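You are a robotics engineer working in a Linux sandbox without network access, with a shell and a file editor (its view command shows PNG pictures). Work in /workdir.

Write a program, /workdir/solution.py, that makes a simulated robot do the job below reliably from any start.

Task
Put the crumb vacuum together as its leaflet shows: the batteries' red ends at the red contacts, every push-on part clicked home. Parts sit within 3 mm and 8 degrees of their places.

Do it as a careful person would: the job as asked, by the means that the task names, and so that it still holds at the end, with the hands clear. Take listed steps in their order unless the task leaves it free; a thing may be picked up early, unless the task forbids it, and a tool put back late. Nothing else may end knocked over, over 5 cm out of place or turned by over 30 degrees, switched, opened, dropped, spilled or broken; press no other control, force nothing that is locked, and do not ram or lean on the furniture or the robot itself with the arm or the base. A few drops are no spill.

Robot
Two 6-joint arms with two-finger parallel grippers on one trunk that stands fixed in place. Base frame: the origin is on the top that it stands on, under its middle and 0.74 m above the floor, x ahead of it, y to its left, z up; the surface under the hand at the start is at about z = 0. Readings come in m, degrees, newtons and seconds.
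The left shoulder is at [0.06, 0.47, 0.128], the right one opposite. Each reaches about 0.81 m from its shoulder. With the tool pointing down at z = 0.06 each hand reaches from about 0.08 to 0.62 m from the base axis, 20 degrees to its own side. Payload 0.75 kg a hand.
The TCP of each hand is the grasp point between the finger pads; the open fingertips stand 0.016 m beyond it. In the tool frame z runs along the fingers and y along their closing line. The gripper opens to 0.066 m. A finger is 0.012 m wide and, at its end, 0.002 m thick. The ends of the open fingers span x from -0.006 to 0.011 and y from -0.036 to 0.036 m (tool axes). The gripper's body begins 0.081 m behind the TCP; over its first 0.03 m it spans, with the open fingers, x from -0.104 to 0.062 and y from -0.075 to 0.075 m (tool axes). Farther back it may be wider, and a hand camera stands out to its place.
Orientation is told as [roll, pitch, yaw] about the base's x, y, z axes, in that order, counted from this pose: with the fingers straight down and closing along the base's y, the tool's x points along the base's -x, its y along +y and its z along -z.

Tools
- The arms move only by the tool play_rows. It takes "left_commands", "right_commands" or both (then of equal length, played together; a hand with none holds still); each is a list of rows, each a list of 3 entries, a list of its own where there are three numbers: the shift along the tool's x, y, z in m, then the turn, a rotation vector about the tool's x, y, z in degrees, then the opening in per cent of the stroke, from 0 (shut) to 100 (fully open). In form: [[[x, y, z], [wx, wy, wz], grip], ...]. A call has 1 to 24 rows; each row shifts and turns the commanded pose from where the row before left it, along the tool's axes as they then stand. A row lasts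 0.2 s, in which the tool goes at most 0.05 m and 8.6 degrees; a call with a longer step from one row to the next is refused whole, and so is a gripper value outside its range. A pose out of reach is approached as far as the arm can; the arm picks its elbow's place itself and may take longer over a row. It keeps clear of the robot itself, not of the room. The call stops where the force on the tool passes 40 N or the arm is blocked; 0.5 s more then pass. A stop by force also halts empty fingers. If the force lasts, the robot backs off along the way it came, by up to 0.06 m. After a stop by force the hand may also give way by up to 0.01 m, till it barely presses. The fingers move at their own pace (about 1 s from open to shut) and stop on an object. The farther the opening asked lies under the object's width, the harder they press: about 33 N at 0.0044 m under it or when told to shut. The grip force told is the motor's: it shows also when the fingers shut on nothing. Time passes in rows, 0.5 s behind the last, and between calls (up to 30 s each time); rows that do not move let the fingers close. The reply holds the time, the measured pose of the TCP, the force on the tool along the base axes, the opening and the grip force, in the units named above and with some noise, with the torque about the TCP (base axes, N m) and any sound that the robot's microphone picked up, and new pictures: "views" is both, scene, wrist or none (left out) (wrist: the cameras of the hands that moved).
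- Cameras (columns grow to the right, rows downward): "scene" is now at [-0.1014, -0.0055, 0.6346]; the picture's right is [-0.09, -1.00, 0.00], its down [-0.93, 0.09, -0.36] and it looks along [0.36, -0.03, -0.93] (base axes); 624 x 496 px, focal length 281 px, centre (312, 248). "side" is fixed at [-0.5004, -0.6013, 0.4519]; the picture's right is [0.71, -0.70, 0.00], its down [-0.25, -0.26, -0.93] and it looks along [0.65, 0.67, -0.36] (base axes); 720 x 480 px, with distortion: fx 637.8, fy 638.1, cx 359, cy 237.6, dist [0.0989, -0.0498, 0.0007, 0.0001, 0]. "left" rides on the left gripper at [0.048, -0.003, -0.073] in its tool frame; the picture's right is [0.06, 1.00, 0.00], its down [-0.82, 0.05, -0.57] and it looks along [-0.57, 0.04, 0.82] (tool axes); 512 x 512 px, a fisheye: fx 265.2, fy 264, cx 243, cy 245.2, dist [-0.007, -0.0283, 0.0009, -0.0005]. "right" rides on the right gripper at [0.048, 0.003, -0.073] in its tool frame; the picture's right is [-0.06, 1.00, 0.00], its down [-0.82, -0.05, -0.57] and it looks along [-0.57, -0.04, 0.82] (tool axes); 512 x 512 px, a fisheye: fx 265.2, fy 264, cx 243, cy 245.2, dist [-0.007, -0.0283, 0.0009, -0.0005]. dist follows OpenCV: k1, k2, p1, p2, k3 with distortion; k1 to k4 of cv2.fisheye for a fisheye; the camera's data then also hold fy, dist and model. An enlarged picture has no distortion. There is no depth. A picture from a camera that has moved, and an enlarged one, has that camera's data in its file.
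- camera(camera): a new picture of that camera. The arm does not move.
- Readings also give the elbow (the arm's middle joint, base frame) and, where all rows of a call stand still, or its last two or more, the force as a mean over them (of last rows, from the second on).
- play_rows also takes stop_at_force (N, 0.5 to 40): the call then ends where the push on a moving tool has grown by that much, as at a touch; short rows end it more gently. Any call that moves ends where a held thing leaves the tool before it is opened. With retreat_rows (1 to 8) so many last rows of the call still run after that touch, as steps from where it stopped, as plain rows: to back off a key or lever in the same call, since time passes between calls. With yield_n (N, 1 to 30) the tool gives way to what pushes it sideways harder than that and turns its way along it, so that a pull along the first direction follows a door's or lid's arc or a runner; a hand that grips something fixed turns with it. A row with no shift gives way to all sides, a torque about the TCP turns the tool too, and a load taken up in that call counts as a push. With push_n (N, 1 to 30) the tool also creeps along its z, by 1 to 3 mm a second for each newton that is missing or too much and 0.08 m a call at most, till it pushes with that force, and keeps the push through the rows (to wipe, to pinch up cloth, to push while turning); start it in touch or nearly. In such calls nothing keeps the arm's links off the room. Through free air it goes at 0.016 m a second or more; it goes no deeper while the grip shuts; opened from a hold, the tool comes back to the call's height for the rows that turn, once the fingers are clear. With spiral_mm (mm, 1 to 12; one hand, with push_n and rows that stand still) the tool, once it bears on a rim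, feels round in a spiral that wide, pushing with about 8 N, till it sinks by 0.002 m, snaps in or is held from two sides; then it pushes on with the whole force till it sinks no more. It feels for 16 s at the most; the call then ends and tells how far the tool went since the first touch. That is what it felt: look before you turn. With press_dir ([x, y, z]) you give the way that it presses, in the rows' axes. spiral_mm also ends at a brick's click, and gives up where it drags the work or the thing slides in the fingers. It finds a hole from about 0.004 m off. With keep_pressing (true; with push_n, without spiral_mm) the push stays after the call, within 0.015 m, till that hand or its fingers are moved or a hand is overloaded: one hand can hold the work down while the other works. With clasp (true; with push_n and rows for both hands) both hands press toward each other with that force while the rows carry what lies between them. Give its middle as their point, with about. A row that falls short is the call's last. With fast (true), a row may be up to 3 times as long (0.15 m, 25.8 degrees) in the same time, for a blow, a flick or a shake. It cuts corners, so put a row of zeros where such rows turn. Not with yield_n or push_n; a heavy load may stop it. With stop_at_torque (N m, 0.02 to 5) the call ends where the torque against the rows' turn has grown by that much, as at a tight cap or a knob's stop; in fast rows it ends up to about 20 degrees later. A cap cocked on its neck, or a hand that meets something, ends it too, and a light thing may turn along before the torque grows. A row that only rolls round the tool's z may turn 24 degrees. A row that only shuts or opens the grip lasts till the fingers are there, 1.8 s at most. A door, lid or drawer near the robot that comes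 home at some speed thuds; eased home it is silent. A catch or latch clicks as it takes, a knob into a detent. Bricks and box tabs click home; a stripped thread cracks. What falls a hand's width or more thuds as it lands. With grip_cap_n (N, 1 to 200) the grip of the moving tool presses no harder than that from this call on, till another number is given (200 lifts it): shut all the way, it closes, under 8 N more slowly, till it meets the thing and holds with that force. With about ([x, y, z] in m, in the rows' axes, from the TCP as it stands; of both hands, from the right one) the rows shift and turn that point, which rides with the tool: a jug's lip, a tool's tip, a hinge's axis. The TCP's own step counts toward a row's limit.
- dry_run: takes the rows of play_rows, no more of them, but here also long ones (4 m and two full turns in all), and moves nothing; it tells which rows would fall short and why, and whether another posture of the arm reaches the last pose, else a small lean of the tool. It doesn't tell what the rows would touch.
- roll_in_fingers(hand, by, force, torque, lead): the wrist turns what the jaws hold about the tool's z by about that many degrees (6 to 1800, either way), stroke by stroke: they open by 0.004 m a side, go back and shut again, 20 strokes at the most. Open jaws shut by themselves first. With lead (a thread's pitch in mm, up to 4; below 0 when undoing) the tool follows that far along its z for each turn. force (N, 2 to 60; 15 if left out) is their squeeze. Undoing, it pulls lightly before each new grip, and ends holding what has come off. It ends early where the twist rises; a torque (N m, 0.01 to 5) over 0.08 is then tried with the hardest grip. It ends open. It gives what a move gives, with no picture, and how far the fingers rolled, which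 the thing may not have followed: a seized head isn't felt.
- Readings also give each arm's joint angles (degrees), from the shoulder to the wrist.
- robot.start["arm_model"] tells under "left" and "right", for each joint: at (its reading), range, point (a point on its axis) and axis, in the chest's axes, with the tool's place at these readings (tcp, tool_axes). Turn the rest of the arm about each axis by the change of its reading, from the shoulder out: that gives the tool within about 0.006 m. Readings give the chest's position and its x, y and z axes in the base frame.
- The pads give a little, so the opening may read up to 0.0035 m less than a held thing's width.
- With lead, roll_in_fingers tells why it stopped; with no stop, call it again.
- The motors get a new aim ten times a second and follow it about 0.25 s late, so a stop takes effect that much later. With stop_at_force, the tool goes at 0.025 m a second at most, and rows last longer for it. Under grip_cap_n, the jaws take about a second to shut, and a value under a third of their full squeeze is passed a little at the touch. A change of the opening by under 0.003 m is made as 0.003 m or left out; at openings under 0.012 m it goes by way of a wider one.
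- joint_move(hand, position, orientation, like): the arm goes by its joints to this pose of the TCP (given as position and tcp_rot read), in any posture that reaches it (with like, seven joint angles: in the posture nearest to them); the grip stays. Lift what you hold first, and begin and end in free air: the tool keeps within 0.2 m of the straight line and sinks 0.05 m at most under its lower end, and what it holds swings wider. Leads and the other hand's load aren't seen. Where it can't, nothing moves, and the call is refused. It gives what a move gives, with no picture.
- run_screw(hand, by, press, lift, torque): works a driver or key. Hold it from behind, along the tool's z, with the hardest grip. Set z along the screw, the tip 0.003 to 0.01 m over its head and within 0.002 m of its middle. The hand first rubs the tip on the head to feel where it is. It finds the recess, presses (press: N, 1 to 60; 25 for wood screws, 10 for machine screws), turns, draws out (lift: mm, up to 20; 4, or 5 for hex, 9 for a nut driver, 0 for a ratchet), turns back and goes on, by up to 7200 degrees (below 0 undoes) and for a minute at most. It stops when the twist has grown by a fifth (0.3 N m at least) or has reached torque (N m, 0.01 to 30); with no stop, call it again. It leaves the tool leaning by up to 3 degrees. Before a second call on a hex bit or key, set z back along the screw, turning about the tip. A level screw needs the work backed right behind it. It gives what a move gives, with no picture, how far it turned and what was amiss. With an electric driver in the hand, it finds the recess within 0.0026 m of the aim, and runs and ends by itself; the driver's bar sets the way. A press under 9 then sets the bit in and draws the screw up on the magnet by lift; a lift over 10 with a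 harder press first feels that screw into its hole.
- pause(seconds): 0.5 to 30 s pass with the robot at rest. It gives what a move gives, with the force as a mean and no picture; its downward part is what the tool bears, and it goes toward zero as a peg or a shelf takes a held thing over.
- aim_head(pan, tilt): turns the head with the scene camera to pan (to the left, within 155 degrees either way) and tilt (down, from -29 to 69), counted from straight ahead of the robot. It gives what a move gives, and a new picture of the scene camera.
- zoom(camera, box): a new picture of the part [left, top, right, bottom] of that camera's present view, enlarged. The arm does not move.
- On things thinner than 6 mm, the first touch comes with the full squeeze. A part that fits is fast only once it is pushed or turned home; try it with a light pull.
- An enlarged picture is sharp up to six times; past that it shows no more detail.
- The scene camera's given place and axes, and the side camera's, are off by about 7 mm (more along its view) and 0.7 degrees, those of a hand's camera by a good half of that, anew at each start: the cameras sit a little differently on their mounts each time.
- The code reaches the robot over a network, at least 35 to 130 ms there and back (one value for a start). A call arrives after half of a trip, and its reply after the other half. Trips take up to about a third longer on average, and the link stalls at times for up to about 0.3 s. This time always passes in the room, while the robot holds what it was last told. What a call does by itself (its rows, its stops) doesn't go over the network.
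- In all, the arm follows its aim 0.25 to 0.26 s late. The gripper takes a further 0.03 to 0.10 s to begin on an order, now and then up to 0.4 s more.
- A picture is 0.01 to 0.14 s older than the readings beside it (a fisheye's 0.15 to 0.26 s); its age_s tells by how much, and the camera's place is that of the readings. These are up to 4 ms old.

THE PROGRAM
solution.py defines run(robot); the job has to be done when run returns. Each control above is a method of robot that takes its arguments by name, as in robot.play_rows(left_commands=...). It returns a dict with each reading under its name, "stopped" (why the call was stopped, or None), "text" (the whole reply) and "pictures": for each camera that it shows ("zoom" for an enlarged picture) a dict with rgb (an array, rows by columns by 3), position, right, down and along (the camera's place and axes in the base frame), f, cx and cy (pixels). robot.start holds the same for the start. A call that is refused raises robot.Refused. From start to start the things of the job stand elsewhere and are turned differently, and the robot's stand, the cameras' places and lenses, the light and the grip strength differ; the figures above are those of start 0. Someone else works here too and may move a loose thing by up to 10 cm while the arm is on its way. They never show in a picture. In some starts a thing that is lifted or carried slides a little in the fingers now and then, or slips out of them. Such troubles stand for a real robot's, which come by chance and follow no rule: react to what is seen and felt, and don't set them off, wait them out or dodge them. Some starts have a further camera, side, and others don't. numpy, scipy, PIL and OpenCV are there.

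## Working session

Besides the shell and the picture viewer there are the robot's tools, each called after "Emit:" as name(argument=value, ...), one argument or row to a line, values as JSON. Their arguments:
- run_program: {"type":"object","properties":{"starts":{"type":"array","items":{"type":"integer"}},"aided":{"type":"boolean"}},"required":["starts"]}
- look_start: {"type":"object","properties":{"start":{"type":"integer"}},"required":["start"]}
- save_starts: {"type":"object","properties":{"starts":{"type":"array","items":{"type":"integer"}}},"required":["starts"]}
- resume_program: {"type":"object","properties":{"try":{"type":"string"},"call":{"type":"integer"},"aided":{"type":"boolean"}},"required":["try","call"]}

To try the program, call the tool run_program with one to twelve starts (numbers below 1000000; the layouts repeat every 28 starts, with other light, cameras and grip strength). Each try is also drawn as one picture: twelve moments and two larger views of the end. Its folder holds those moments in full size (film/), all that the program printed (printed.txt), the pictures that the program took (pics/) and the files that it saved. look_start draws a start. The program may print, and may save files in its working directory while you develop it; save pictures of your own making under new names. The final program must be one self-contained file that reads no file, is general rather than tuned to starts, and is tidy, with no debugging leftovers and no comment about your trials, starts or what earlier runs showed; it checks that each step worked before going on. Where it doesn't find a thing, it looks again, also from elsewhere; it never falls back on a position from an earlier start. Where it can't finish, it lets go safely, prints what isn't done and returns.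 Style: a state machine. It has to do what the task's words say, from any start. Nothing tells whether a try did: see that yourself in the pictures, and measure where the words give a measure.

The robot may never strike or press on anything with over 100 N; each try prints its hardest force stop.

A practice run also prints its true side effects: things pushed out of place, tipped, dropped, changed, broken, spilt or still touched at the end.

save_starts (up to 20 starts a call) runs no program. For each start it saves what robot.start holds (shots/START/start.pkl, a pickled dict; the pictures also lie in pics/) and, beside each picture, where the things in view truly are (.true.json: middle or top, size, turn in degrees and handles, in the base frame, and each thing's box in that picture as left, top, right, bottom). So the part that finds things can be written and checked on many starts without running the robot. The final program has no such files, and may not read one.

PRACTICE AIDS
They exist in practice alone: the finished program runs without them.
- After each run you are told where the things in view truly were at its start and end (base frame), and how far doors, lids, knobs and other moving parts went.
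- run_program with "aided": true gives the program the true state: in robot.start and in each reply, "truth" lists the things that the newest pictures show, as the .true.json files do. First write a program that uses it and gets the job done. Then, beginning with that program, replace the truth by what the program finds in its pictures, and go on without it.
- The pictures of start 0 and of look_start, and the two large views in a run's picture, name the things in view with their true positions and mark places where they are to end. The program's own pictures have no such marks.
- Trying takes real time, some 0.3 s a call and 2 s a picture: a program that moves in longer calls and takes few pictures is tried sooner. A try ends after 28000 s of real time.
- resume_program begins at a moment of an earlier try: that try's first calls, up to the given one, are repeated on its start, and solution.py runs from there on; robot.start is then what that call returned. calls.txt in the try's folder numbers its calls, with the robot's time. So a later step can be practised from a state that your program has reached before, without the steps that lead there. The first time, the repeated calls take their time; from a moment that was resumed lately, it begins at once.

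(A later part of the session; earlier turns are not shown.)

View /workdir/v/a.png

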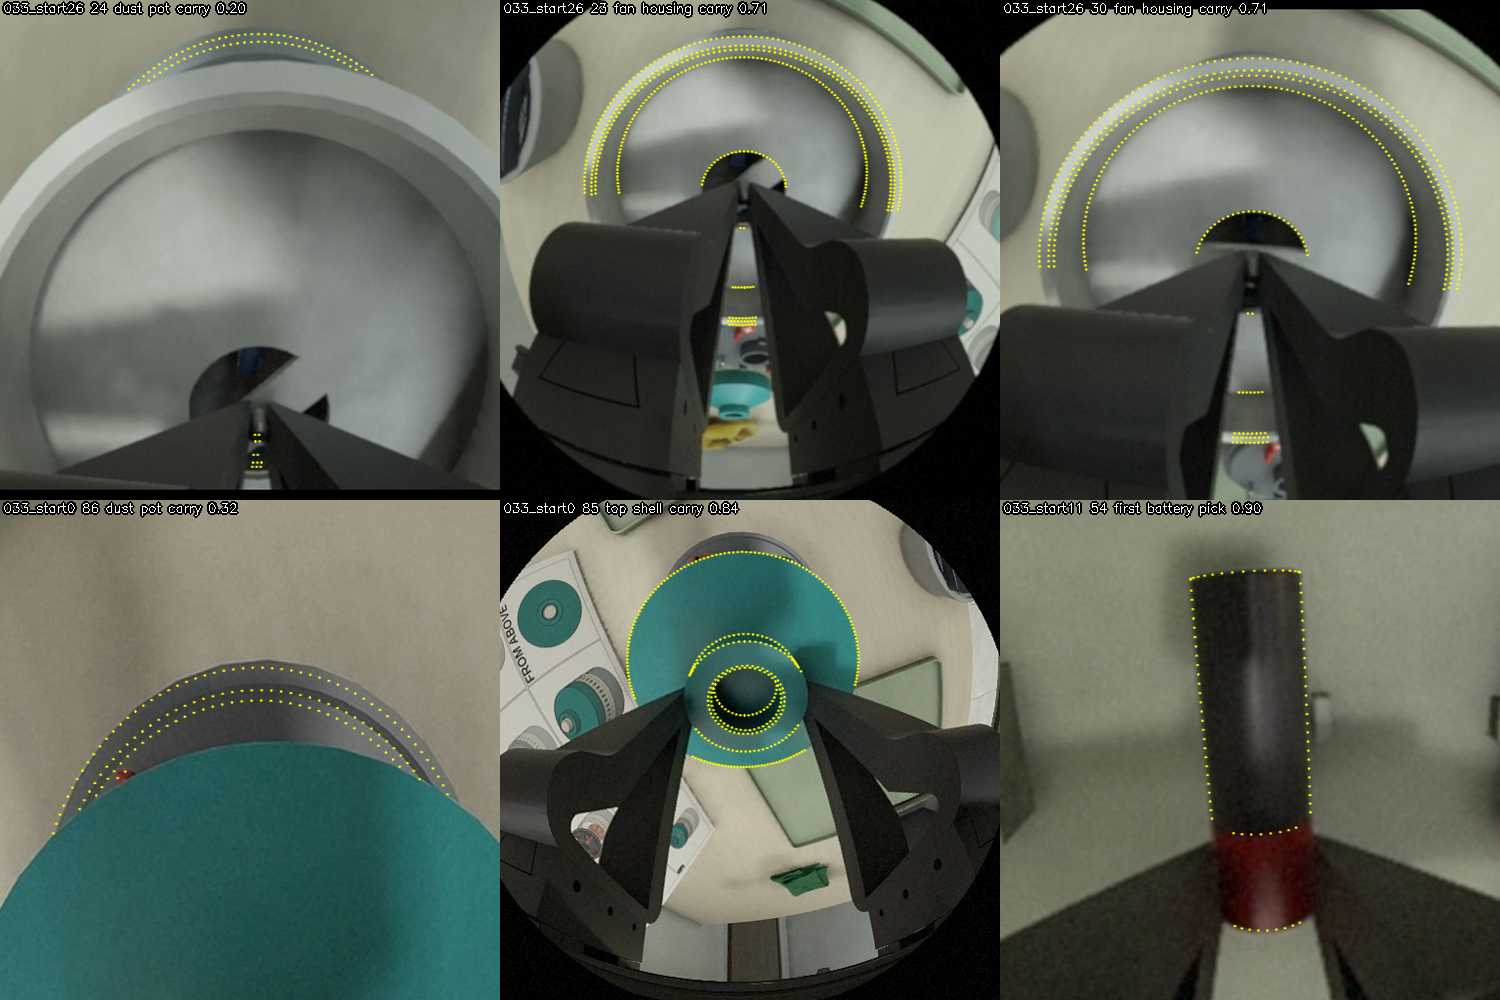

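```bash
cd /workdir; ls; wc -l src/*.py; cat build.sh; cat src/i_job.py
```

```text
__pycache__
build.sh
dev
grid.py
mont.py
moved.py
old
pics
resume.py
runs
shots
show.py
solution.py
src
start0
tt.py
tt2.py
v
  119 src/a_geom.py
  101 src/b_view.py
  264 src/c_model.py
   62 src/d_parts.py
  366 src/e_arm.py
  162 src/f_scene.py
   68 src/g_steps.py
  202 src/h_bench.py
  340 src/i_job.py
 1684 total
#!/bin/bash
# build.sh [final | python lines for the dev build]
cd /workdir
if [ "$1" = final ]; then cat src/*.py | grep -v '#DEV$' > solution.py
else { cat src/*.py dev/hooks.py; echo "STOP=99"; printf '%s\n' "$@"; } > solution.py; fi
python3 -m py_compile solution.py && wc -l solution.py
# ---------------------------------------------------------------- the job

MOST_SETBACKS = 8           # in one step
MOST_PRESSES = 3
SURE_FIT = 0.65
LOOKOUTS = (0.26, 0.3), (0.24, 0.06), (0.08, 0.18), (0.05, 0.33)
# Where a part is aimed after it has missed its opening: mm along and across the camera's line of sight.
AIMS = np.array([(0, 0, 0), (0, 0, 0), (1.7, 0, 0), (-1.7, 0, 0), (0, 1.6, 0), (0, -1.6, 0), (3.2, 0, 0), (-3.2, 0, 0)]) * MM


class Job(Bench):
    """The state machine: each state is a method that returns the next one."""

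    def __init__(self, robot):
        super().__init__(robot)
        self.sighted = False        # the hand has measured the stack since the head last looked
        self.fitted = False         # the part has been let go on the stack
        self.felt = []              # how far it stood over its seat after each push with the fingertips
        self.setbacks = self.misses = 0

    def run(self):
        state = self.prepare
        state = dev_job(self, state)  #DEV
        while state:
            state = dev_state(self, state)  #DEV
            try:
                state = state()
            except (Setback, self.robot.Refused) as trouble:
                print(f'Setback in "{state.__name__}": {trouble}')
                dev_setback(state, trouble)  #DEV
                self.setbacks += 1
                state = self.recover if self.setbacks <= MOST_SETBACKS else self.give_up

    # ---- getting the lie of the land

    def prepare(self):
        """Both hands go out of the head's view and learn how their cameras sit."""
        for arm in self.arms:
            arm.go(at_height(arm.goal, 0.25), PARKED[arm.side], step=0.045)
            arm.anchor()
            arm.find_fingers()
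        return self.survey

    def survey(self):
        """The head finds the stack and the loose parts."""
        self.park()
        self.scene.photograph()
        self.scene.find_all([self.stack] + [step.part for step in self.todo])
        dev_survey(self)  #DEV
        self.sighted = False
        return self.plan

    def look_around(self):
        """The hands look from above for what the head hasn't found."""
        missing = self.stack if self.stack.T is None else self.part
        others = [part for part in self.loose() + [self.stack] if part.T is not None]
        missing.not_at.clear()
        best, spots = Fit(None, GOOD_FIT), grid(*WORK_AREA, SPACING)
        for self.arm in self.arms:
            side = np.sign(self.arm.chain.shoulder[1])
            for x, y in LOOKOUTS:
                if best.support < SURE_FIT:
                    self.hover(np.array([x, side * y, 0.14]))
                    near = spots[np.linalg.norm(spots - (x, side * y, 0), axis=1) < 0.16]
                    found = self.scene.find(missing, [self.arm.look()], others, near)
                    if found.support > best.support:
                        best, missing.T = found, moved(found.T, -self.arm.drift)
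            self.park()
        if missing.T is None:
            raise Setback(f'the {missing.name} is nowhere to be seen')
        return self.plan

    def plan(self):
        """Chooses the hand for the next step, and sees that it knows where the stack stands."""
        if not self.todo:
            return self.finish
        if self.stack.T is None or self.part.T is None:
            return self.survey if self.sighted else self.look_around
        arm, work = self.nearest_arm(self.part.middle()), self.locate
        if apart(self.stack.middle(), arm.chain.shoulder) > REACH:
            arm, work = self.nearest_arm(self.stack.middle()), self.shift_stack
        if self.sighted:
            return work if arm is self.arm else self.survey
        self.arm, self.site = arm, upright(self.stack.T[:3, 3] + arm.drift, heading(self.site[:, 0]))
        return self.inspect if arm.calibrated else self.calibrate

    def calibrate(self):
        """The hand looks at the stack from several sides, to learn by how much its readings are off."""
        arm, top, sightings = self.arm, shift(z=self.stack.shape.top), []
        radius, heights = 0.045, (0, -5, 5, -10, 10, -15, 15)
        for swing, lean in ((0, 0), (-55, 0), (50, 0), (0, -20)):
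            self.hover((self.site @ top)[:3, 3], swing, lean)
            self.stack.not_at.append(self.stack.middle())
            self.measure_stack(radius, (10, 10, 10, 4, 0), heights=heights)
            self.stack.not_at.clear()
            sightings.append((arm.joints, inverse(arm.tool) @ self.site @ top))
            arm.learn(sightings, (self.stack.T @ top)[:3, 3])
            self.site = arm.tool @ sightings[-1][1] @ inverse(top)
            radius, heights = 0.012, (0, -4, 4)
        arm.calibrated = True
        return self.inspect

    def inspect(self):
        """The hand measures the stack from straight above."""
        before = self.site
        self.hover(apply(before, self.stack.shape.top * UP))
        self.measure_stack(0.02, heights=(0, -4, 4))
        self.arm.drift = flat((self.site - self.stack.T)[:3, 3])
        self.sighted = apart(before[:3, 3], self.site[:3, 3]) < 8 * MM
        return self.plan if self.sighted else self.inspect

    def shift_stack(self):
        """Takes the stack by its uppermost middle part and slides it to where both hands reach it."""
        arm, step = self.arm, [step for step in self.done if tilt_of(step.seat) < 45][-1]
        spots = grid((0.12, 0.26), (-0.04, 0.04), 0.01)
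        spots = spots[np.argsort([max(apart(spot, a.chain.shoulder) for a in self.arms) + 0.5 * apart(spot, self.site[:3, 3])
                                  + np.abs(spot[1]) for spot in spots])]
        way = flat(self.free_spot(spots, 0.075, but=self.stack) - self.site[:3, 3])
        T = self.site @ self.stack.placed[step.part]
        if step.part.shape.period == 180:
            T = self.measure(step.part, [T], 3 * MM, (3, 3, 1.5, 1, 0))
        tools = [T @ grip for grip in step.grips if angle_between(grip[:3, 2], -UP) < 5]
        self.travel((moved(tool, 0.035 * UP) for tool in easiest((arm.effort(tool), tool) for tool in tools)), 0)
        tool = max(tools, key=lambda tool: np.sum(tool[:3, :3] * arm.goal[:3, :3]))
        arm.open(step.width + 2 * FINGER_ROOM)
        arm.glide(tool)
        arm.shut(step.soft)
        arm.go(moved(tool, 2 * MM * UP), moved(tool, way + 2 * MM * UP), moved(tool, way), step=4 * MM, stay=True)
        arm.open(step.width + 2 * FINGER_ROOM)
        arm.rise(0.035)
        self.site = moved(self.site, way)
        return self.survey

    # ---- one step of the leaflet

    def locate(self):
        """The hand measures the next part from above, and looks again if the head had it the wrong way round."""
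        arm, step, part = self.arm, self.step, self.part
        self.found = before = moved(part.T, arm.drift)
        spot = flat(part.middle(before))
        point = spot + part.top(before) * UP
        tools = self.grasps(before, step.grips) or self.grasps(before, step.spare) or [pose(arm.facing(point))]
        self.hover(point, wrap(heading(-tools[0][:, 0]) - heading(point - arm.chain.shoulder)))
        part.not_at.append(part.middle())
        if len(part.rests) > 1:
            floor = spot + self.scene.floor(part.middle()) * UP
            self.measure_part(0.025, others=[moved(rest, floor) for rest in part.rests])
        else:
            self.measure_part(0.025, heights=(0, -4, 4))
        part.not_at.clear()
        if part.shape is BATTERY:
            self.found = red_end_first(arm.look(), self.found, 17, 7)
        arm.drift = flat(part.middle(self.found) - part.middle())
        part.T = moved(self.found, -arm.drift)
        return self.locate if angle_between(self.found[:3, 2], before[:3, 2]) > 30 else self.pick

    def pick(self):
        """Grips the part, in a way that lets it be fitted if there is one, and lifts it."""
        arm, step, part = self.arm, self.step, self.part
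        fitting = (tool for tool in self.grasps(self.found, step.grips) if self.placements(inverse(tool) @ self.found))
        for tools, then in ((fitting, self.carry), (self.grasps(self.found, step.spare), self.put_down)):
            tool = next((tool for tool in tools if arm.reaches([moved(tool, 0.04 * UP), tool])), None)
            if tool is not None:
                break
        else:
            raise Setback(f'the fingers cannot get at the {part.name}')
        self.grip = inverse(self.found) @ tool
        over = moved(tool, (part.top(self.found) - apply(tool, TIP)[2] + 14 * MM) * UP)
        arm.go(at_height(over, max(over[2, 3], arm.goal[2, 3] - 0.01)), over, step=0.02, stay=True)
        self.measure_part(4 * MM, covers=[(self.stack.shape, self.site)])
        arm.open(step.width + 2 * FINGER_ROOM)
        arm.glide(self.found @ self.grip)
        note('  at grip', (arm.tool - self.found @ self.grip)[:3, 3] / MM, arm.force)  #DEV
        arm.shut(step.soft)
        note('  width', arm.width / MM)  #DEV
        if not step.width / 2 < arm.width < step.width + 2.5 * MM:
            raise Setback(f'the fingers missed the {part.name}')
        self.held = inverse(arm.tool) @ self.found
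        self.held[1, 3] -= apply(self.held, self.grip[:3, 3])[1]
        part.T, self.fitted, arm.clicked, self.misses, self.felt = None, False, False, 0, []
        arm.rise(0.02, step=5 * MM)
        self.measure_load()
        return then

    def carry(self):
        """Takes the part over its seat and measures the two against each other."""
        arm, step = self.arm, self.step
        wide = self.part.shape.radius > 40 * MM     # it has to be held aside for the stack to show
        self.travel((moved(tool, (step.entry + 20 * MM) * UP - 20 * MM * wide * unit(flat(tool[:3, 0])))
                     for tool in self.placements(self.held)), 0)
        self.measure_load()
        covers = [(self.part.shape, arm.tool @ self.held)]
        if wide:
            self.measure_stack(1 * MM, (1, 1, 0.3, 0.3, 0), covers)
        elif angle_between(arm.tool[:3, 2], -UP) > 45:
            self.measure_stack(5 * MM, (4, 4, 4, 3, 0), covers)
        else:
            self.measure_stack(5 * MM, (3, 3, 1.5, 0.7, 0), covers)
        return self.insert

    def insert(self):
        """Lowers the part into its seat and pushes it as hard as the grip allows.  If it misses the opening it
        is lifted again and aimed a little differently."""
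        arm, step = self.arm, self.step
        tools = self.placements(self.held)
        if not tools or self.misses == len(AIMS) or angle_between(self.held[2, :3], self.grip[:3, 2]) > 25:
            raise Setback(f'the {self.part.name} does not go in as it is held')
        tool = max(tools, key=lambda tool: np.sum(tool[:3, :3] * arm.goal[:3, :3]))
        tool = moved(tool, turn(UP, heading(tool[:, 1]) + 90) @ AIMS[self.misses])
        point = apply(self.held, self.part.shape.bottom * UP * (tilt_of(step.seat) < 45))
        inside = step.entry - step.short - 3 * MM
        arm.go(at_height(tool, arm.goal[2, 3]), step=0.008, stay=True)
        arm.glide(moved(tool, (step.entry + 2 * MM) * self.site[:3, 2]), point)
        left = arm.push(moved(tool, step.short * UP), point, step.force, inside, 0 if step.short else 1.5 * MM)
        note('  left', left / MM, arm.clicked)  #DEV
        if left > inside:
            self.misses += 1
            arm.rise(0.015, step=5 * MM)
            return self.carry
        self.fitted = True
        self.let_go()
        return self.check

    def check(self):
        """Looks how the part sits.  It is done once it has clicked, or lies flush if it has no catch."""
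        arm, step, part = self.arm, self.step, self.part
        self.hover(flat(part.middle(self.found)) + part.top(self.found) * UP, (0, 45, -45)[self.setbacks % 3], spread=0)
        self.fitted = arm.clicked
        if not part.outer:
            self.measure_stack(6 * MM, covers=[(part.shape, self.found)])
        over = (part.middle(self.found) - part.middle(self.seat))[2]
        self.found = levelled(moved(self.found, -over * UP), part.shape, heading(self.found[:, 0]))
        self.measure_part(6 * MM, np.arange(0, max(over / MM, 0) + 4, 3), [(self.stack.shape, self.site)])
        self.fitted = True
        off = part.middle(self.found) - part.middle(self.seat)
        askew = angle_between(self.found[:3, 2], self.seat[:3, 2])
        note('  sits', off / MM, askew)  #DEV
        entered = askew < 6 and off[2] < step.entry - 2 * MM and np.hypot(*off[:2]) < (8 if part.outer else 3.5) * MM
        flush = off[2] < 1.5 * MM or min(self.felt, default=1) < 2.5 * MM
        if arm.clicked or entered and flush and (not step.snaps or len(self.felt) == MOST_PRESSES):
            return self.accept
        if entered and len(self.felt) < MOST_PRESSES:
            return self.press
        print(f'The {part.name} is not in its seat and is taken up again.')
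        self.setbacks += 1
        return self.pick if self.setbacks <= MOST_SETBACKS else self.give_up

    def press(self):
        """Pushes the part home with the fingertips."""
        arm, step = self.arm, self.step
        off = self.part.middle(self.found) - self.part.middle(self.seat)
        T = moved(self.found if self.part.outer else self.seat, -off[2] * UP * self.part.outer)
        tools, proud = easiest((arm.effort(T @ way), T @ way) for way in step.presses), max(off[2], 0)
        arm.opening = step.span
        self.travel((moved(tool, (proud + 20 * MM) * UP) for tool in tools), 0)
        tool = max(tools, key=lambda tool: np.sum(tool[:3, :3] * arm.goal[:3, :3]))
        arm.open(step.span)
        arm.glide(moved(tool, (proud + 2.5 * MM) * UP))
        left = arm.push(tool, TIP, FULL_PUSH if step.snaps else 6, beyond=4 * MM)
        self.felt.append(left)
        note('  left', left / MM, arm.clicked)  #DEV
        self.found = moved(self.found, (max(left, 0) - proud) * UP)
        arm.rise(0.02, step=6 * MM)
        return self.check

    def accept(self):
        """Counts the part as built in."""
        step, part, T = self.step, self.part, self.stack.T
        if step.snaps and not self.arm.clicked:
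            print(f'The {part.name} sits flush after a firm push, but no click was heard.')
        place = self.stack.placed[step.base] @ step.seat
        if part.outer:
            self.site = self.found @ inverse(place)
        self.stack = Stack({**self.stack.placed, part: place})
        self.stack.T = T
        self.done.append(self.todo.pop(0))
        self.fitted, self.setbacks = False, 0
        if part.outer:
            self.measure_stack(4 * MM)
        if part.shape in (DECK, MOTOR):
            view = self.arm.look()
            for later in (later for later in self.todo if later.part.shape is BATTERY):
                deck = self.site @ self.stack.placed[later.base]
                later.seat = inverse(deck) @ red_end_first(view, deck @ later.seat, 27.3, 4)
        return self.plan

    # ---- when something goes wrong

    def recover(self):
        """Gets the hand clear and goes on from what it then holds and sees."""
        arm = self.arm
        if self.held is not None:
            arm.shut(self.step.soft)
            if arm.width < self.step.width / 2:
                self.found, self.held = arm.tool @ self.held, None
                self.fitted = apart(self.part.middle(self.found), self.site[:3, 3]) < 0.04
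        if self.held is None:
            arm.open(arm.width + 6 * MM)
        arm.ease()
        arm.rise(0.025)
        if self.held is not None:
            return self.put_down
        if self.fitted:
            return self.accept if arm.clicked and self.setbacks > 2 else self.check
        return self.survey if all(arm.mount is not None for arm in self.arms) else self.prepare

    def put_down(self):
        """Lays the part on a free spot, turned so that it can be gripped well."""
        arm, step, part = self.arm, self.step, self.part
        side = np.sign(arm.chain.shoulder[1])
        spots = grid((0.08, 0.28), (0.1, 0.34), 0.01) * (1, side, 1)
        spots = spots[np.argsort([abs(apart(spot, arm.chain.shoulder) - 0.33) for spot in spots])]
        spot = self.free_spot(spots, part.shape.size + 0.025)
        rest = part.rests[0 if angle_between(self.grip[:3, 2], -UP) > 45 and len(part.rests) > 1 else -1]
        rests = [upright(spot, yaw) @ rest for yaw in ALL_ROUND]
        tools = easiest((arm.effort(T @ self.grip) + 2 * arm.effort(T @ step.grips[0]), T @ self.grip) for T in rests)
        self.travel((moved(tool, 0.015 * UP) for tool in tools), 0)
        tool = max(tools, key=lambda tool: np.sum(tool[:3, :3] * arm.goal[:3, :3]))
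        arm.push(tool, TIP, 3)
        self.let_go()
        return self.survey

    def give_up(self):
        """Sets down what is held, takes the hand away and tells what is left."""
        arm = self.arm
        for action in (lambda: self.held is None or arm.push(at_height(arm.goal, 0), TIP, 3),
                       lambda: self.held is None or self.let_go(), self.park):
            try:
                action()
            except (Setback, self.robot.Refused):
                pass
        print('Not done:', ', '.join(step.part.name for step in self.todo) or 'taking the hands away')

    def finish(self):
        self.park()
        print('The crumb vacuum is put together.')


def run(robot):
    Job(robot).run()
```

```bash
cd /workdir; cat src/g_steps.py src/h_bench.py
```

```text
# ---------------------------------------------------------------- the leaflet's steps

ALL_ROUND = range(0, 360, 15)


def from_above(height, yaws=ALL_ROUND):
    """Poses of the tool in a standing part's frame, with the fingers' ends at a height in mm."""
    return [upright(height * MM * UP, yaw) @ pose(TOOL_DOWN) @ shift(*-TIP) for yaw in yaws]


def across(along, depth, yaw, lean=0):
    """A pose of the tool in a lying part's frame, with the fingers' ends so many mm along its axis and under
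    it.  At yaw 0 the camera is toward the part's bottom; a lean takes the wrist away from the camera's side."""
    turned = pose(from_rpy([0, 0, yaw]) @ turn([0, 1, 0], lean), np.array([along, 0, -depth]) * MM)
    return inverse(lying((0, 0, 0), 0)) @ turned @ shift(*-TIP)


class Step:
    """One part put on its base.  Lengths are given in mm and forces in N.

    seat: the part's pose in the base's frame; entry: how far over the seat it can first touch;
    grips: ways to hold it for fitting; spare: ways to hold it only to lay it down better;
    width: its thickness between the fingers; soft: whether it gives in a grip;
    force: how hard it may be pushed while held; short: how far over its seat it is let go;
    presses: ways to push it home with the fingertips, which then stand span apart; snaps: whether it clicks.
    """

    def __init__(self, part, base, seat, entry, grips, width, presses, span=0, spare=(), force=FULL_PUSH,
                 short=0, snaps=True, soft=False):
        self.part, self.base, self.seat, self.force, self.snaps, self.soft = part, base, seat, force, snaps, soft
        self.grips, self.spare, self.presses = grips, spare, presses
        self.entry, self.width, self.span, self.short = np.array([entry, width, span, short]) * MM


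def leaflet():
    """The steps that build the vacuum, beginning with the dust pot that stands on the table."""
    pot = Part('dust pot', POT, [], standing(POT))
    valve = Part('inlet valve', VALVE, [(ORANGE, 8, 10)], standing(VALVE))
    mesh = Part('mesh filter', FILTER, [(BLUE, 42.3, 8)], standing(FILTER))
    housing = Part('fan housing', HOUSING, [(WHITE, 36, 12)], standing(HOUSING))
    fan = Part('fan wheel', FAN, [(RED, 17, 5)], standing(FAN))
    deck = Part('battery deck', DECK, [(GREY, 42, 14)], standing(DECK))
    motor = Part('motor', MOTOR, [(DARK, 8, 12)], on_its_side(MOTOR) + standing(MOTOR))
    shell = Part('top shell', SHELL, [(TEAL, 36, 30)], standing(SHELL))
    button = Part('push button', BUTTON, [(WHITE, 4, 20)], standing(BUTTON))
    slanting = [upright((0, 0, 0), yaw) @ across(18, 4, 0, lean) for lean in (30, 22) for yaw in ALL_ROUND]
    level = [across(along, 4, yaw) for along in (13, 6, 20) for yaw in (0, 180)]
    by_the_ends = [across(13, -4, yaw) for yaw in (90, 270)]
    batteries = [
        Step(Part(name, BATTERY, [(RED, 2, 18), (DARK, 2, -8)], on_its_side(BATTERY)), deck,
             lying((sign * 28 * MM, 0, 20.9 * MM), sign * 90), 12, [across(16, 3, 0), across(-16, 3, 180)], 14,
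             [across(0, -7, yaw) for yaw in (90, 270)], span=20, spare=[across(0, 3, yaw) for yaw in (0, 180)],
             force=3, snaps=False)
        for name, sign in (('first battery', 1), ('second battery', -1))]
    return [
        Step(pot, None, np.eye(4), 0, from_above(8), 22.2, []),
        Step(valve, pot, shift(z=12 * MM), 6, from_above(3), 29.6, from_above(10), span=14, force=9, soft=True),
        Step(mesh, pot, shift(z=29 * MM), 13, from_above(5, (0, 180)), 6, from_above(12), force=9, snaps=False),
        Step(housing, pot, shift(z=34 * MM), 8, from_above(13.3), 5, from_above(12), span=44),
        Step(fan, housing, shift(z=12 * MM), 10, from_above(11.5), 14.1, from_above(17), force=14, snaps=False),
        Step(deck, housing, shift(z=27 * MM), 5, from_above(17, (0, 180)), 31.2, from_above(13.9, (0, 180)), span=40),
        Step(motor, deck, shift(z=15 * MM), 18, slanting + from_above(18), 24, from_above(26), force=3, short=5,
             snaps=False, spare=level + by_the_ends),
        *batteries,
        Step(shell, deck, shift(z=8 * MM), 6, from_above(40), 41.8, from_above(49.9), span=31),
        Step(button, shell, shift(z=38 * MM), 12, from_above(14), 22.9, from_above(20), force=14)]


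# ---------------------------------------------------------------- the bench

PARKED = {side: pose(TOOL_DOWN, (0.27, y, 0.25)) for side, y in (('left', 0.42), ('right', -0.42))}
REACH = 0.535               # from a shoulder to the farthest place where its arm can build
FINGER_ROOM = 5 * MM        # between each open finger and the part


def at_height(T, z):
    return moved(T, (z - T[2, 3]) * UP)


def varied(T, centre, heights=(0,), turns=((0, 0, 0),)):
    """The pose raised by each of the heights (mm) and turned about the centre by each rotation vector (degrees)."""
    return [pose(rotation_by(np.radians(vector)), centre + height * MM * UP) @ shift(*-centre) @ T
            for height in heights for vector in turns]


def tilts(*angles):
    return [bearing(way) * angle for angle in angles for way in range(0, 360, 45)]


def levelled(T, shape, yaw, within=5):
    """A measured pose set level, unless it is really askew; a standing part is also spun to near the yaw."""
    if abs(tilt_of(T) - 90) < within:
        return lying(apply(T, shape.middle), heading(T[:, 2])) @ shift(*-shape.middle)
    spin = wrap(yaw - heading(T[:, 0]))
    if tilt_of(T) < 45:
        T = T @ upright((0, 0, 0), spin - wrap(spin, 180) * (shape.period == 180))
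    return upright(T[:3, 3], heading(T[:, 0])) if tilt_of(T) < within else T


def easiest(options):
    """The poses among (cost, pose) pairs that can be had at all, the cheapest first."""
    return [T for cost, T in sorted(options, key=lambda option: option[0]) if np.isfinite(cost)]


class Bench:
    """What is known of the work, and the moves and measurements that the states share."""

    def __init__(self, robot):
        self.robot, self.scene = robot, Scene(robot)
        self.arms = [Arm(robot, side) for side in PARKED]
        self.arm = self.arms[0]                 # the one at work; the other is parked
        first, *self.todo = leaflet()
        self.done = [first]
        self.stack = Stack({first.part: first.seat})
        self.site = np.eye(4)                   # the stack's pose, as the hand measures it
        self.found = None                       # the part's pose, as the hand measures it
        self.grip = self.held = None            # the tool's planned pose on the part; the part's on the tool

    @property
    def step(self):
        return self.todo[0]

    @property
    def part(self):
        return self.step.part

    @property
    def seat(self):
        return self.site @ self.stack.placed[self.step.base] @ self.step.seat

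    def loose(self):
        return [step.part for step in self.todo if step.part.T is not None]

    def nearest_arm(self, point):
        return min(self.arms, key=lambda arm: apart(point, arm.chain.shoulder))

    # ---- room to move

    def obstacles(self, but=None):
        """Points on all that stands on the table, as the hand would measure them."""
        points = [apply(part.T, part.surface) + self.arm.drift for part in self.loose() if part is not but]
        points += [apply(T, TRAYS[side].surface()) + self.arm.drift for side, T in self.scene.trays.items()]
        if self.stack.T is not None and self.stack is not but:
            points.append(apply(self.site, self.stack.surface))
        return np.concatenate([np.zeros((1, 3))] + points)

    def lifted(self, tool, points, margin, spread):
        """The lowest pose, from this one straight up, at which the hand and its load clear the points."""
        points = points[np.hypot(*(points - tool[:3, 3])[:, :2].T) < 0.25]
        if self.held is not None:
            load = apply(tool @ self.held, self.part.surface)
            middle = load.mean(0)
            under = np.hypot(*(points - middle)[:, :2].T) < np.hypot(*(load - middle)[:, :2].T).max() + spread
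            tool = moved(tool, max(points[under, 2].max(initial=TRAY_FLOOR) + margin - load[:, 2].min(), 0) * UP)
        while clearance(tool, self.arm.opening, points, spread) < margin:
            tool = moved(tool, 4 * MM * UP)
        return tool

    def travel(self, goals, spread=20 * MM):
        """Goes to the first of the goals that can be reached, over all that is in the way but as low as is safe.
        spread: how far things near the goal may lie from where they are thought to be."""
        arm, points = self.arm, self.obstacles()
        for goal in goals:
            goal = self.lifted(goal, points, 6 * MM, spread)
            try:
                line = [arm.goal] + [arm.chain.place(q + arm.offsets) for q in arm.course([goal], 0.04)]
            except Setback:
                continue
            needed = [self.lifted(T, points, 10 * MM, 20 * MM)[2, 3] for T in line]
            for least in (0, 0.12, 0.18):
                heights = [max(least, *needed[max(k - 1, 0):k + 2]) for k in range(len(line))]
                path = [at_height(T, z) for T, z in zip(line, heights)] + [goal]
                if arm.reaches(path):
                    arm.go(path[0], step=0.015)
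                    return arm.go(*path[1:], step=0.045, stay=True)
        raise Setback(f'the {arm.side} hand has no way to its goal')

    def hover(self, point, swing=0, lean=0, spread=20 * MM):
        """Brings the open hand over a point to look at it, turned as asked or as near to that as it can be."""
        arm = self.arm
        arm.opening = STROKE
        turns = [arm.facing(point, share * swing) @ turn([0, 1, 0], lean + more)
                 for more in (0, -20, 15) for share in (1, 0.5, 0)[:3 if swing else 1]]
        self.travel((pose(R, point - R @ (0.01, 0, 0.056)) for R in turns), spread)

    def park(self):
        if np.abs(self.arm.goal - PARKED[self.arm.side]).max() > 0.05:
            self.travel([PARKED[self.arm.side]])

    def let_go(self):
        """Opens the fingers a little and draws them back."""
        arm = self.arm
        arm.open(self.step.width + (4 * MM if self.part.shape is BATTERY else 2 * FINGER_ROOM))
        self.found, self.held = arm.tool @ self.held, None
        self.part.T = moved(self.found, -arm.drift)
        arm.go(arm.goal @ shift(z=-0.03), step=6 * MM)

    def free_spot(self, spots, enough, but=None):
        """The first of the spots with enough room round it, or else the one with the most."""
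        points = self.obstacles(but)
        room = KDTree(points[points[:, 2] > 2 * TRAY_FLOOR, :2]).query(spots[:, :2])[0]
        spot = spots[np.argmax(np.minimum(room, enough))]
        return spot + self.scene.floor(spot - self.arm.drift) * UP

    # ---- measuring with the hand's camera

    def measure(self, part, guesses, radius, slack, covers=(), wider=(), shapes=None):
        """The part's pose in a new picture.  It is sought within radius of the guesses, and then of the wider ones."""
        view = self.arm.look(part.middle(guesses[0]), part.shape.size + radius + 10 * MM * bool(wider))
        for starts, more in ((guesses, 0), (wider, 10 * MM)):
            if starts:
                found = max((search(view, shape, starts, radius + more, slack, covers)
                             for shape in shapes or [part.shape]), key=lambda f: f.support)
                dev_fit(self.arm, part, view, starts[0], found, covers)  #DEV
                if found.support > GOOD_FIT:
                    return found.T
        raise Setback(f'the {part.name} is not where it was expected')

    def measure_part(self, radius, heights=(0,), covers=(), others=()):
        """Measures the next part where it rests, level or askew, or in one of some other poses.  The size of
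        a lying part tells too little of its distance, so that is kept close to the heights given."""
        T, middle = self.found, self.part.middle(self.found)
        lies = tilt_of(T) > 45
        guesses = varied(T, middle, heights, [UP * yaw for yaw in (0, -8, 8)[:3 if lies else 1]]) + list(others)
        T = self.measure(self.part, guesses, radius, (10, 10, 0.5 if lies else 3, 3, 0), covers,
                         wider=varied(T, middle, (2, 7, 12), tilts(8, 17)))
        self.found = levelled(T, self.part.shape, heading(self.found[:, 0]))

    def measure_load(self):
        """Measures the part in the fingers, where it may have slid or swung."""
        arm, step, shapes = self.arm, self.step, None
        if step.soft:
            shares = np.minimum(arm.width / step.width + np.arange(-0.01, 0.045, 0.01), 1)
            shapes = [step.part.shape.squashed(share) for share in np.unique(shares)]
            self.held = self.held @ upright((0, 0, 0), heading(inverse(self.held)[:, 0]))
        T, pads = arm.tool @ self.held, apply(arm.tool, TIP - 4 * MM * UP)
        swings = [arm.tool[:3, 1] * angle for angle in range(-40, 41, 8)]
        T = self.measure(step.part, varied(T, pads, (0, -3, 3)), 4 * MM, (3, 3, 3, 4, 0), shapes=shapes,
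                         wider=varied(T, pads, (0, -4, -8), swings))
        self.held = inverse(arm.tool) @ T

    def measure_stack(self, radius, slack=(10, 10, 1.5, 0.7, 0), covers=(), heights=(0,)):
        """Measures what is built.  The tilt that it seems to have is kept: that is the hand's own error."""
        shape, yaw = self.stack.shape, heading(self.site[:, 0])
        guess = upright(apply(self.site, shape.top * UP) - shape.top * UP, yaw)
        T = self.measure(self.stack, varied(guess, shape.middle, heights), radius, slack, covers)
        spin = yaw - heading(T[:, 0])
        self.site = T @ upright((0, 0, 0), spin - wrap(spin, 180) * bool(shape.period))

    # ---- planning

    def grasps(self, T, grips):
        """The tool's poses that grip the part at T clear of all else: the best first."""
        points, options = self.obstacles(self.part), []
        for tool in (T @ grip for grip in grips):
            lean, slope = angle_between(tool[:3, 2], -UP), abs(angle_between(tool[:3, 1], UP) - 90)
            if lean < 65 and slope < 25:
                room = clearance(tool, self.step.width + 2 * FINGER_ROOM, points) / MM
                if room > -2:
                    awkward = slope / 3 + min(lean, abs(lean - 30)) / 15
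                    options.append((self.arm.effort(tool) + awkward - 3 * min(room, 5), tool))
        return easiest(options)

    def placements(self, held):
        """The tool's poses that put the part, so held, on its seat: the easiest first."""
        spins = [-heading(inverse(held)[:, 2])] if tilt_of(self.seat) > 45 else range(0, 360, 10)
        tools = [self.seat @ upright((0, 0, 0), spin) @ inverse(held) for spin in spins]
        return easiest((self.arm.effort(moved(tool, 0.03 * UP)), tool) for tool in tools)
```

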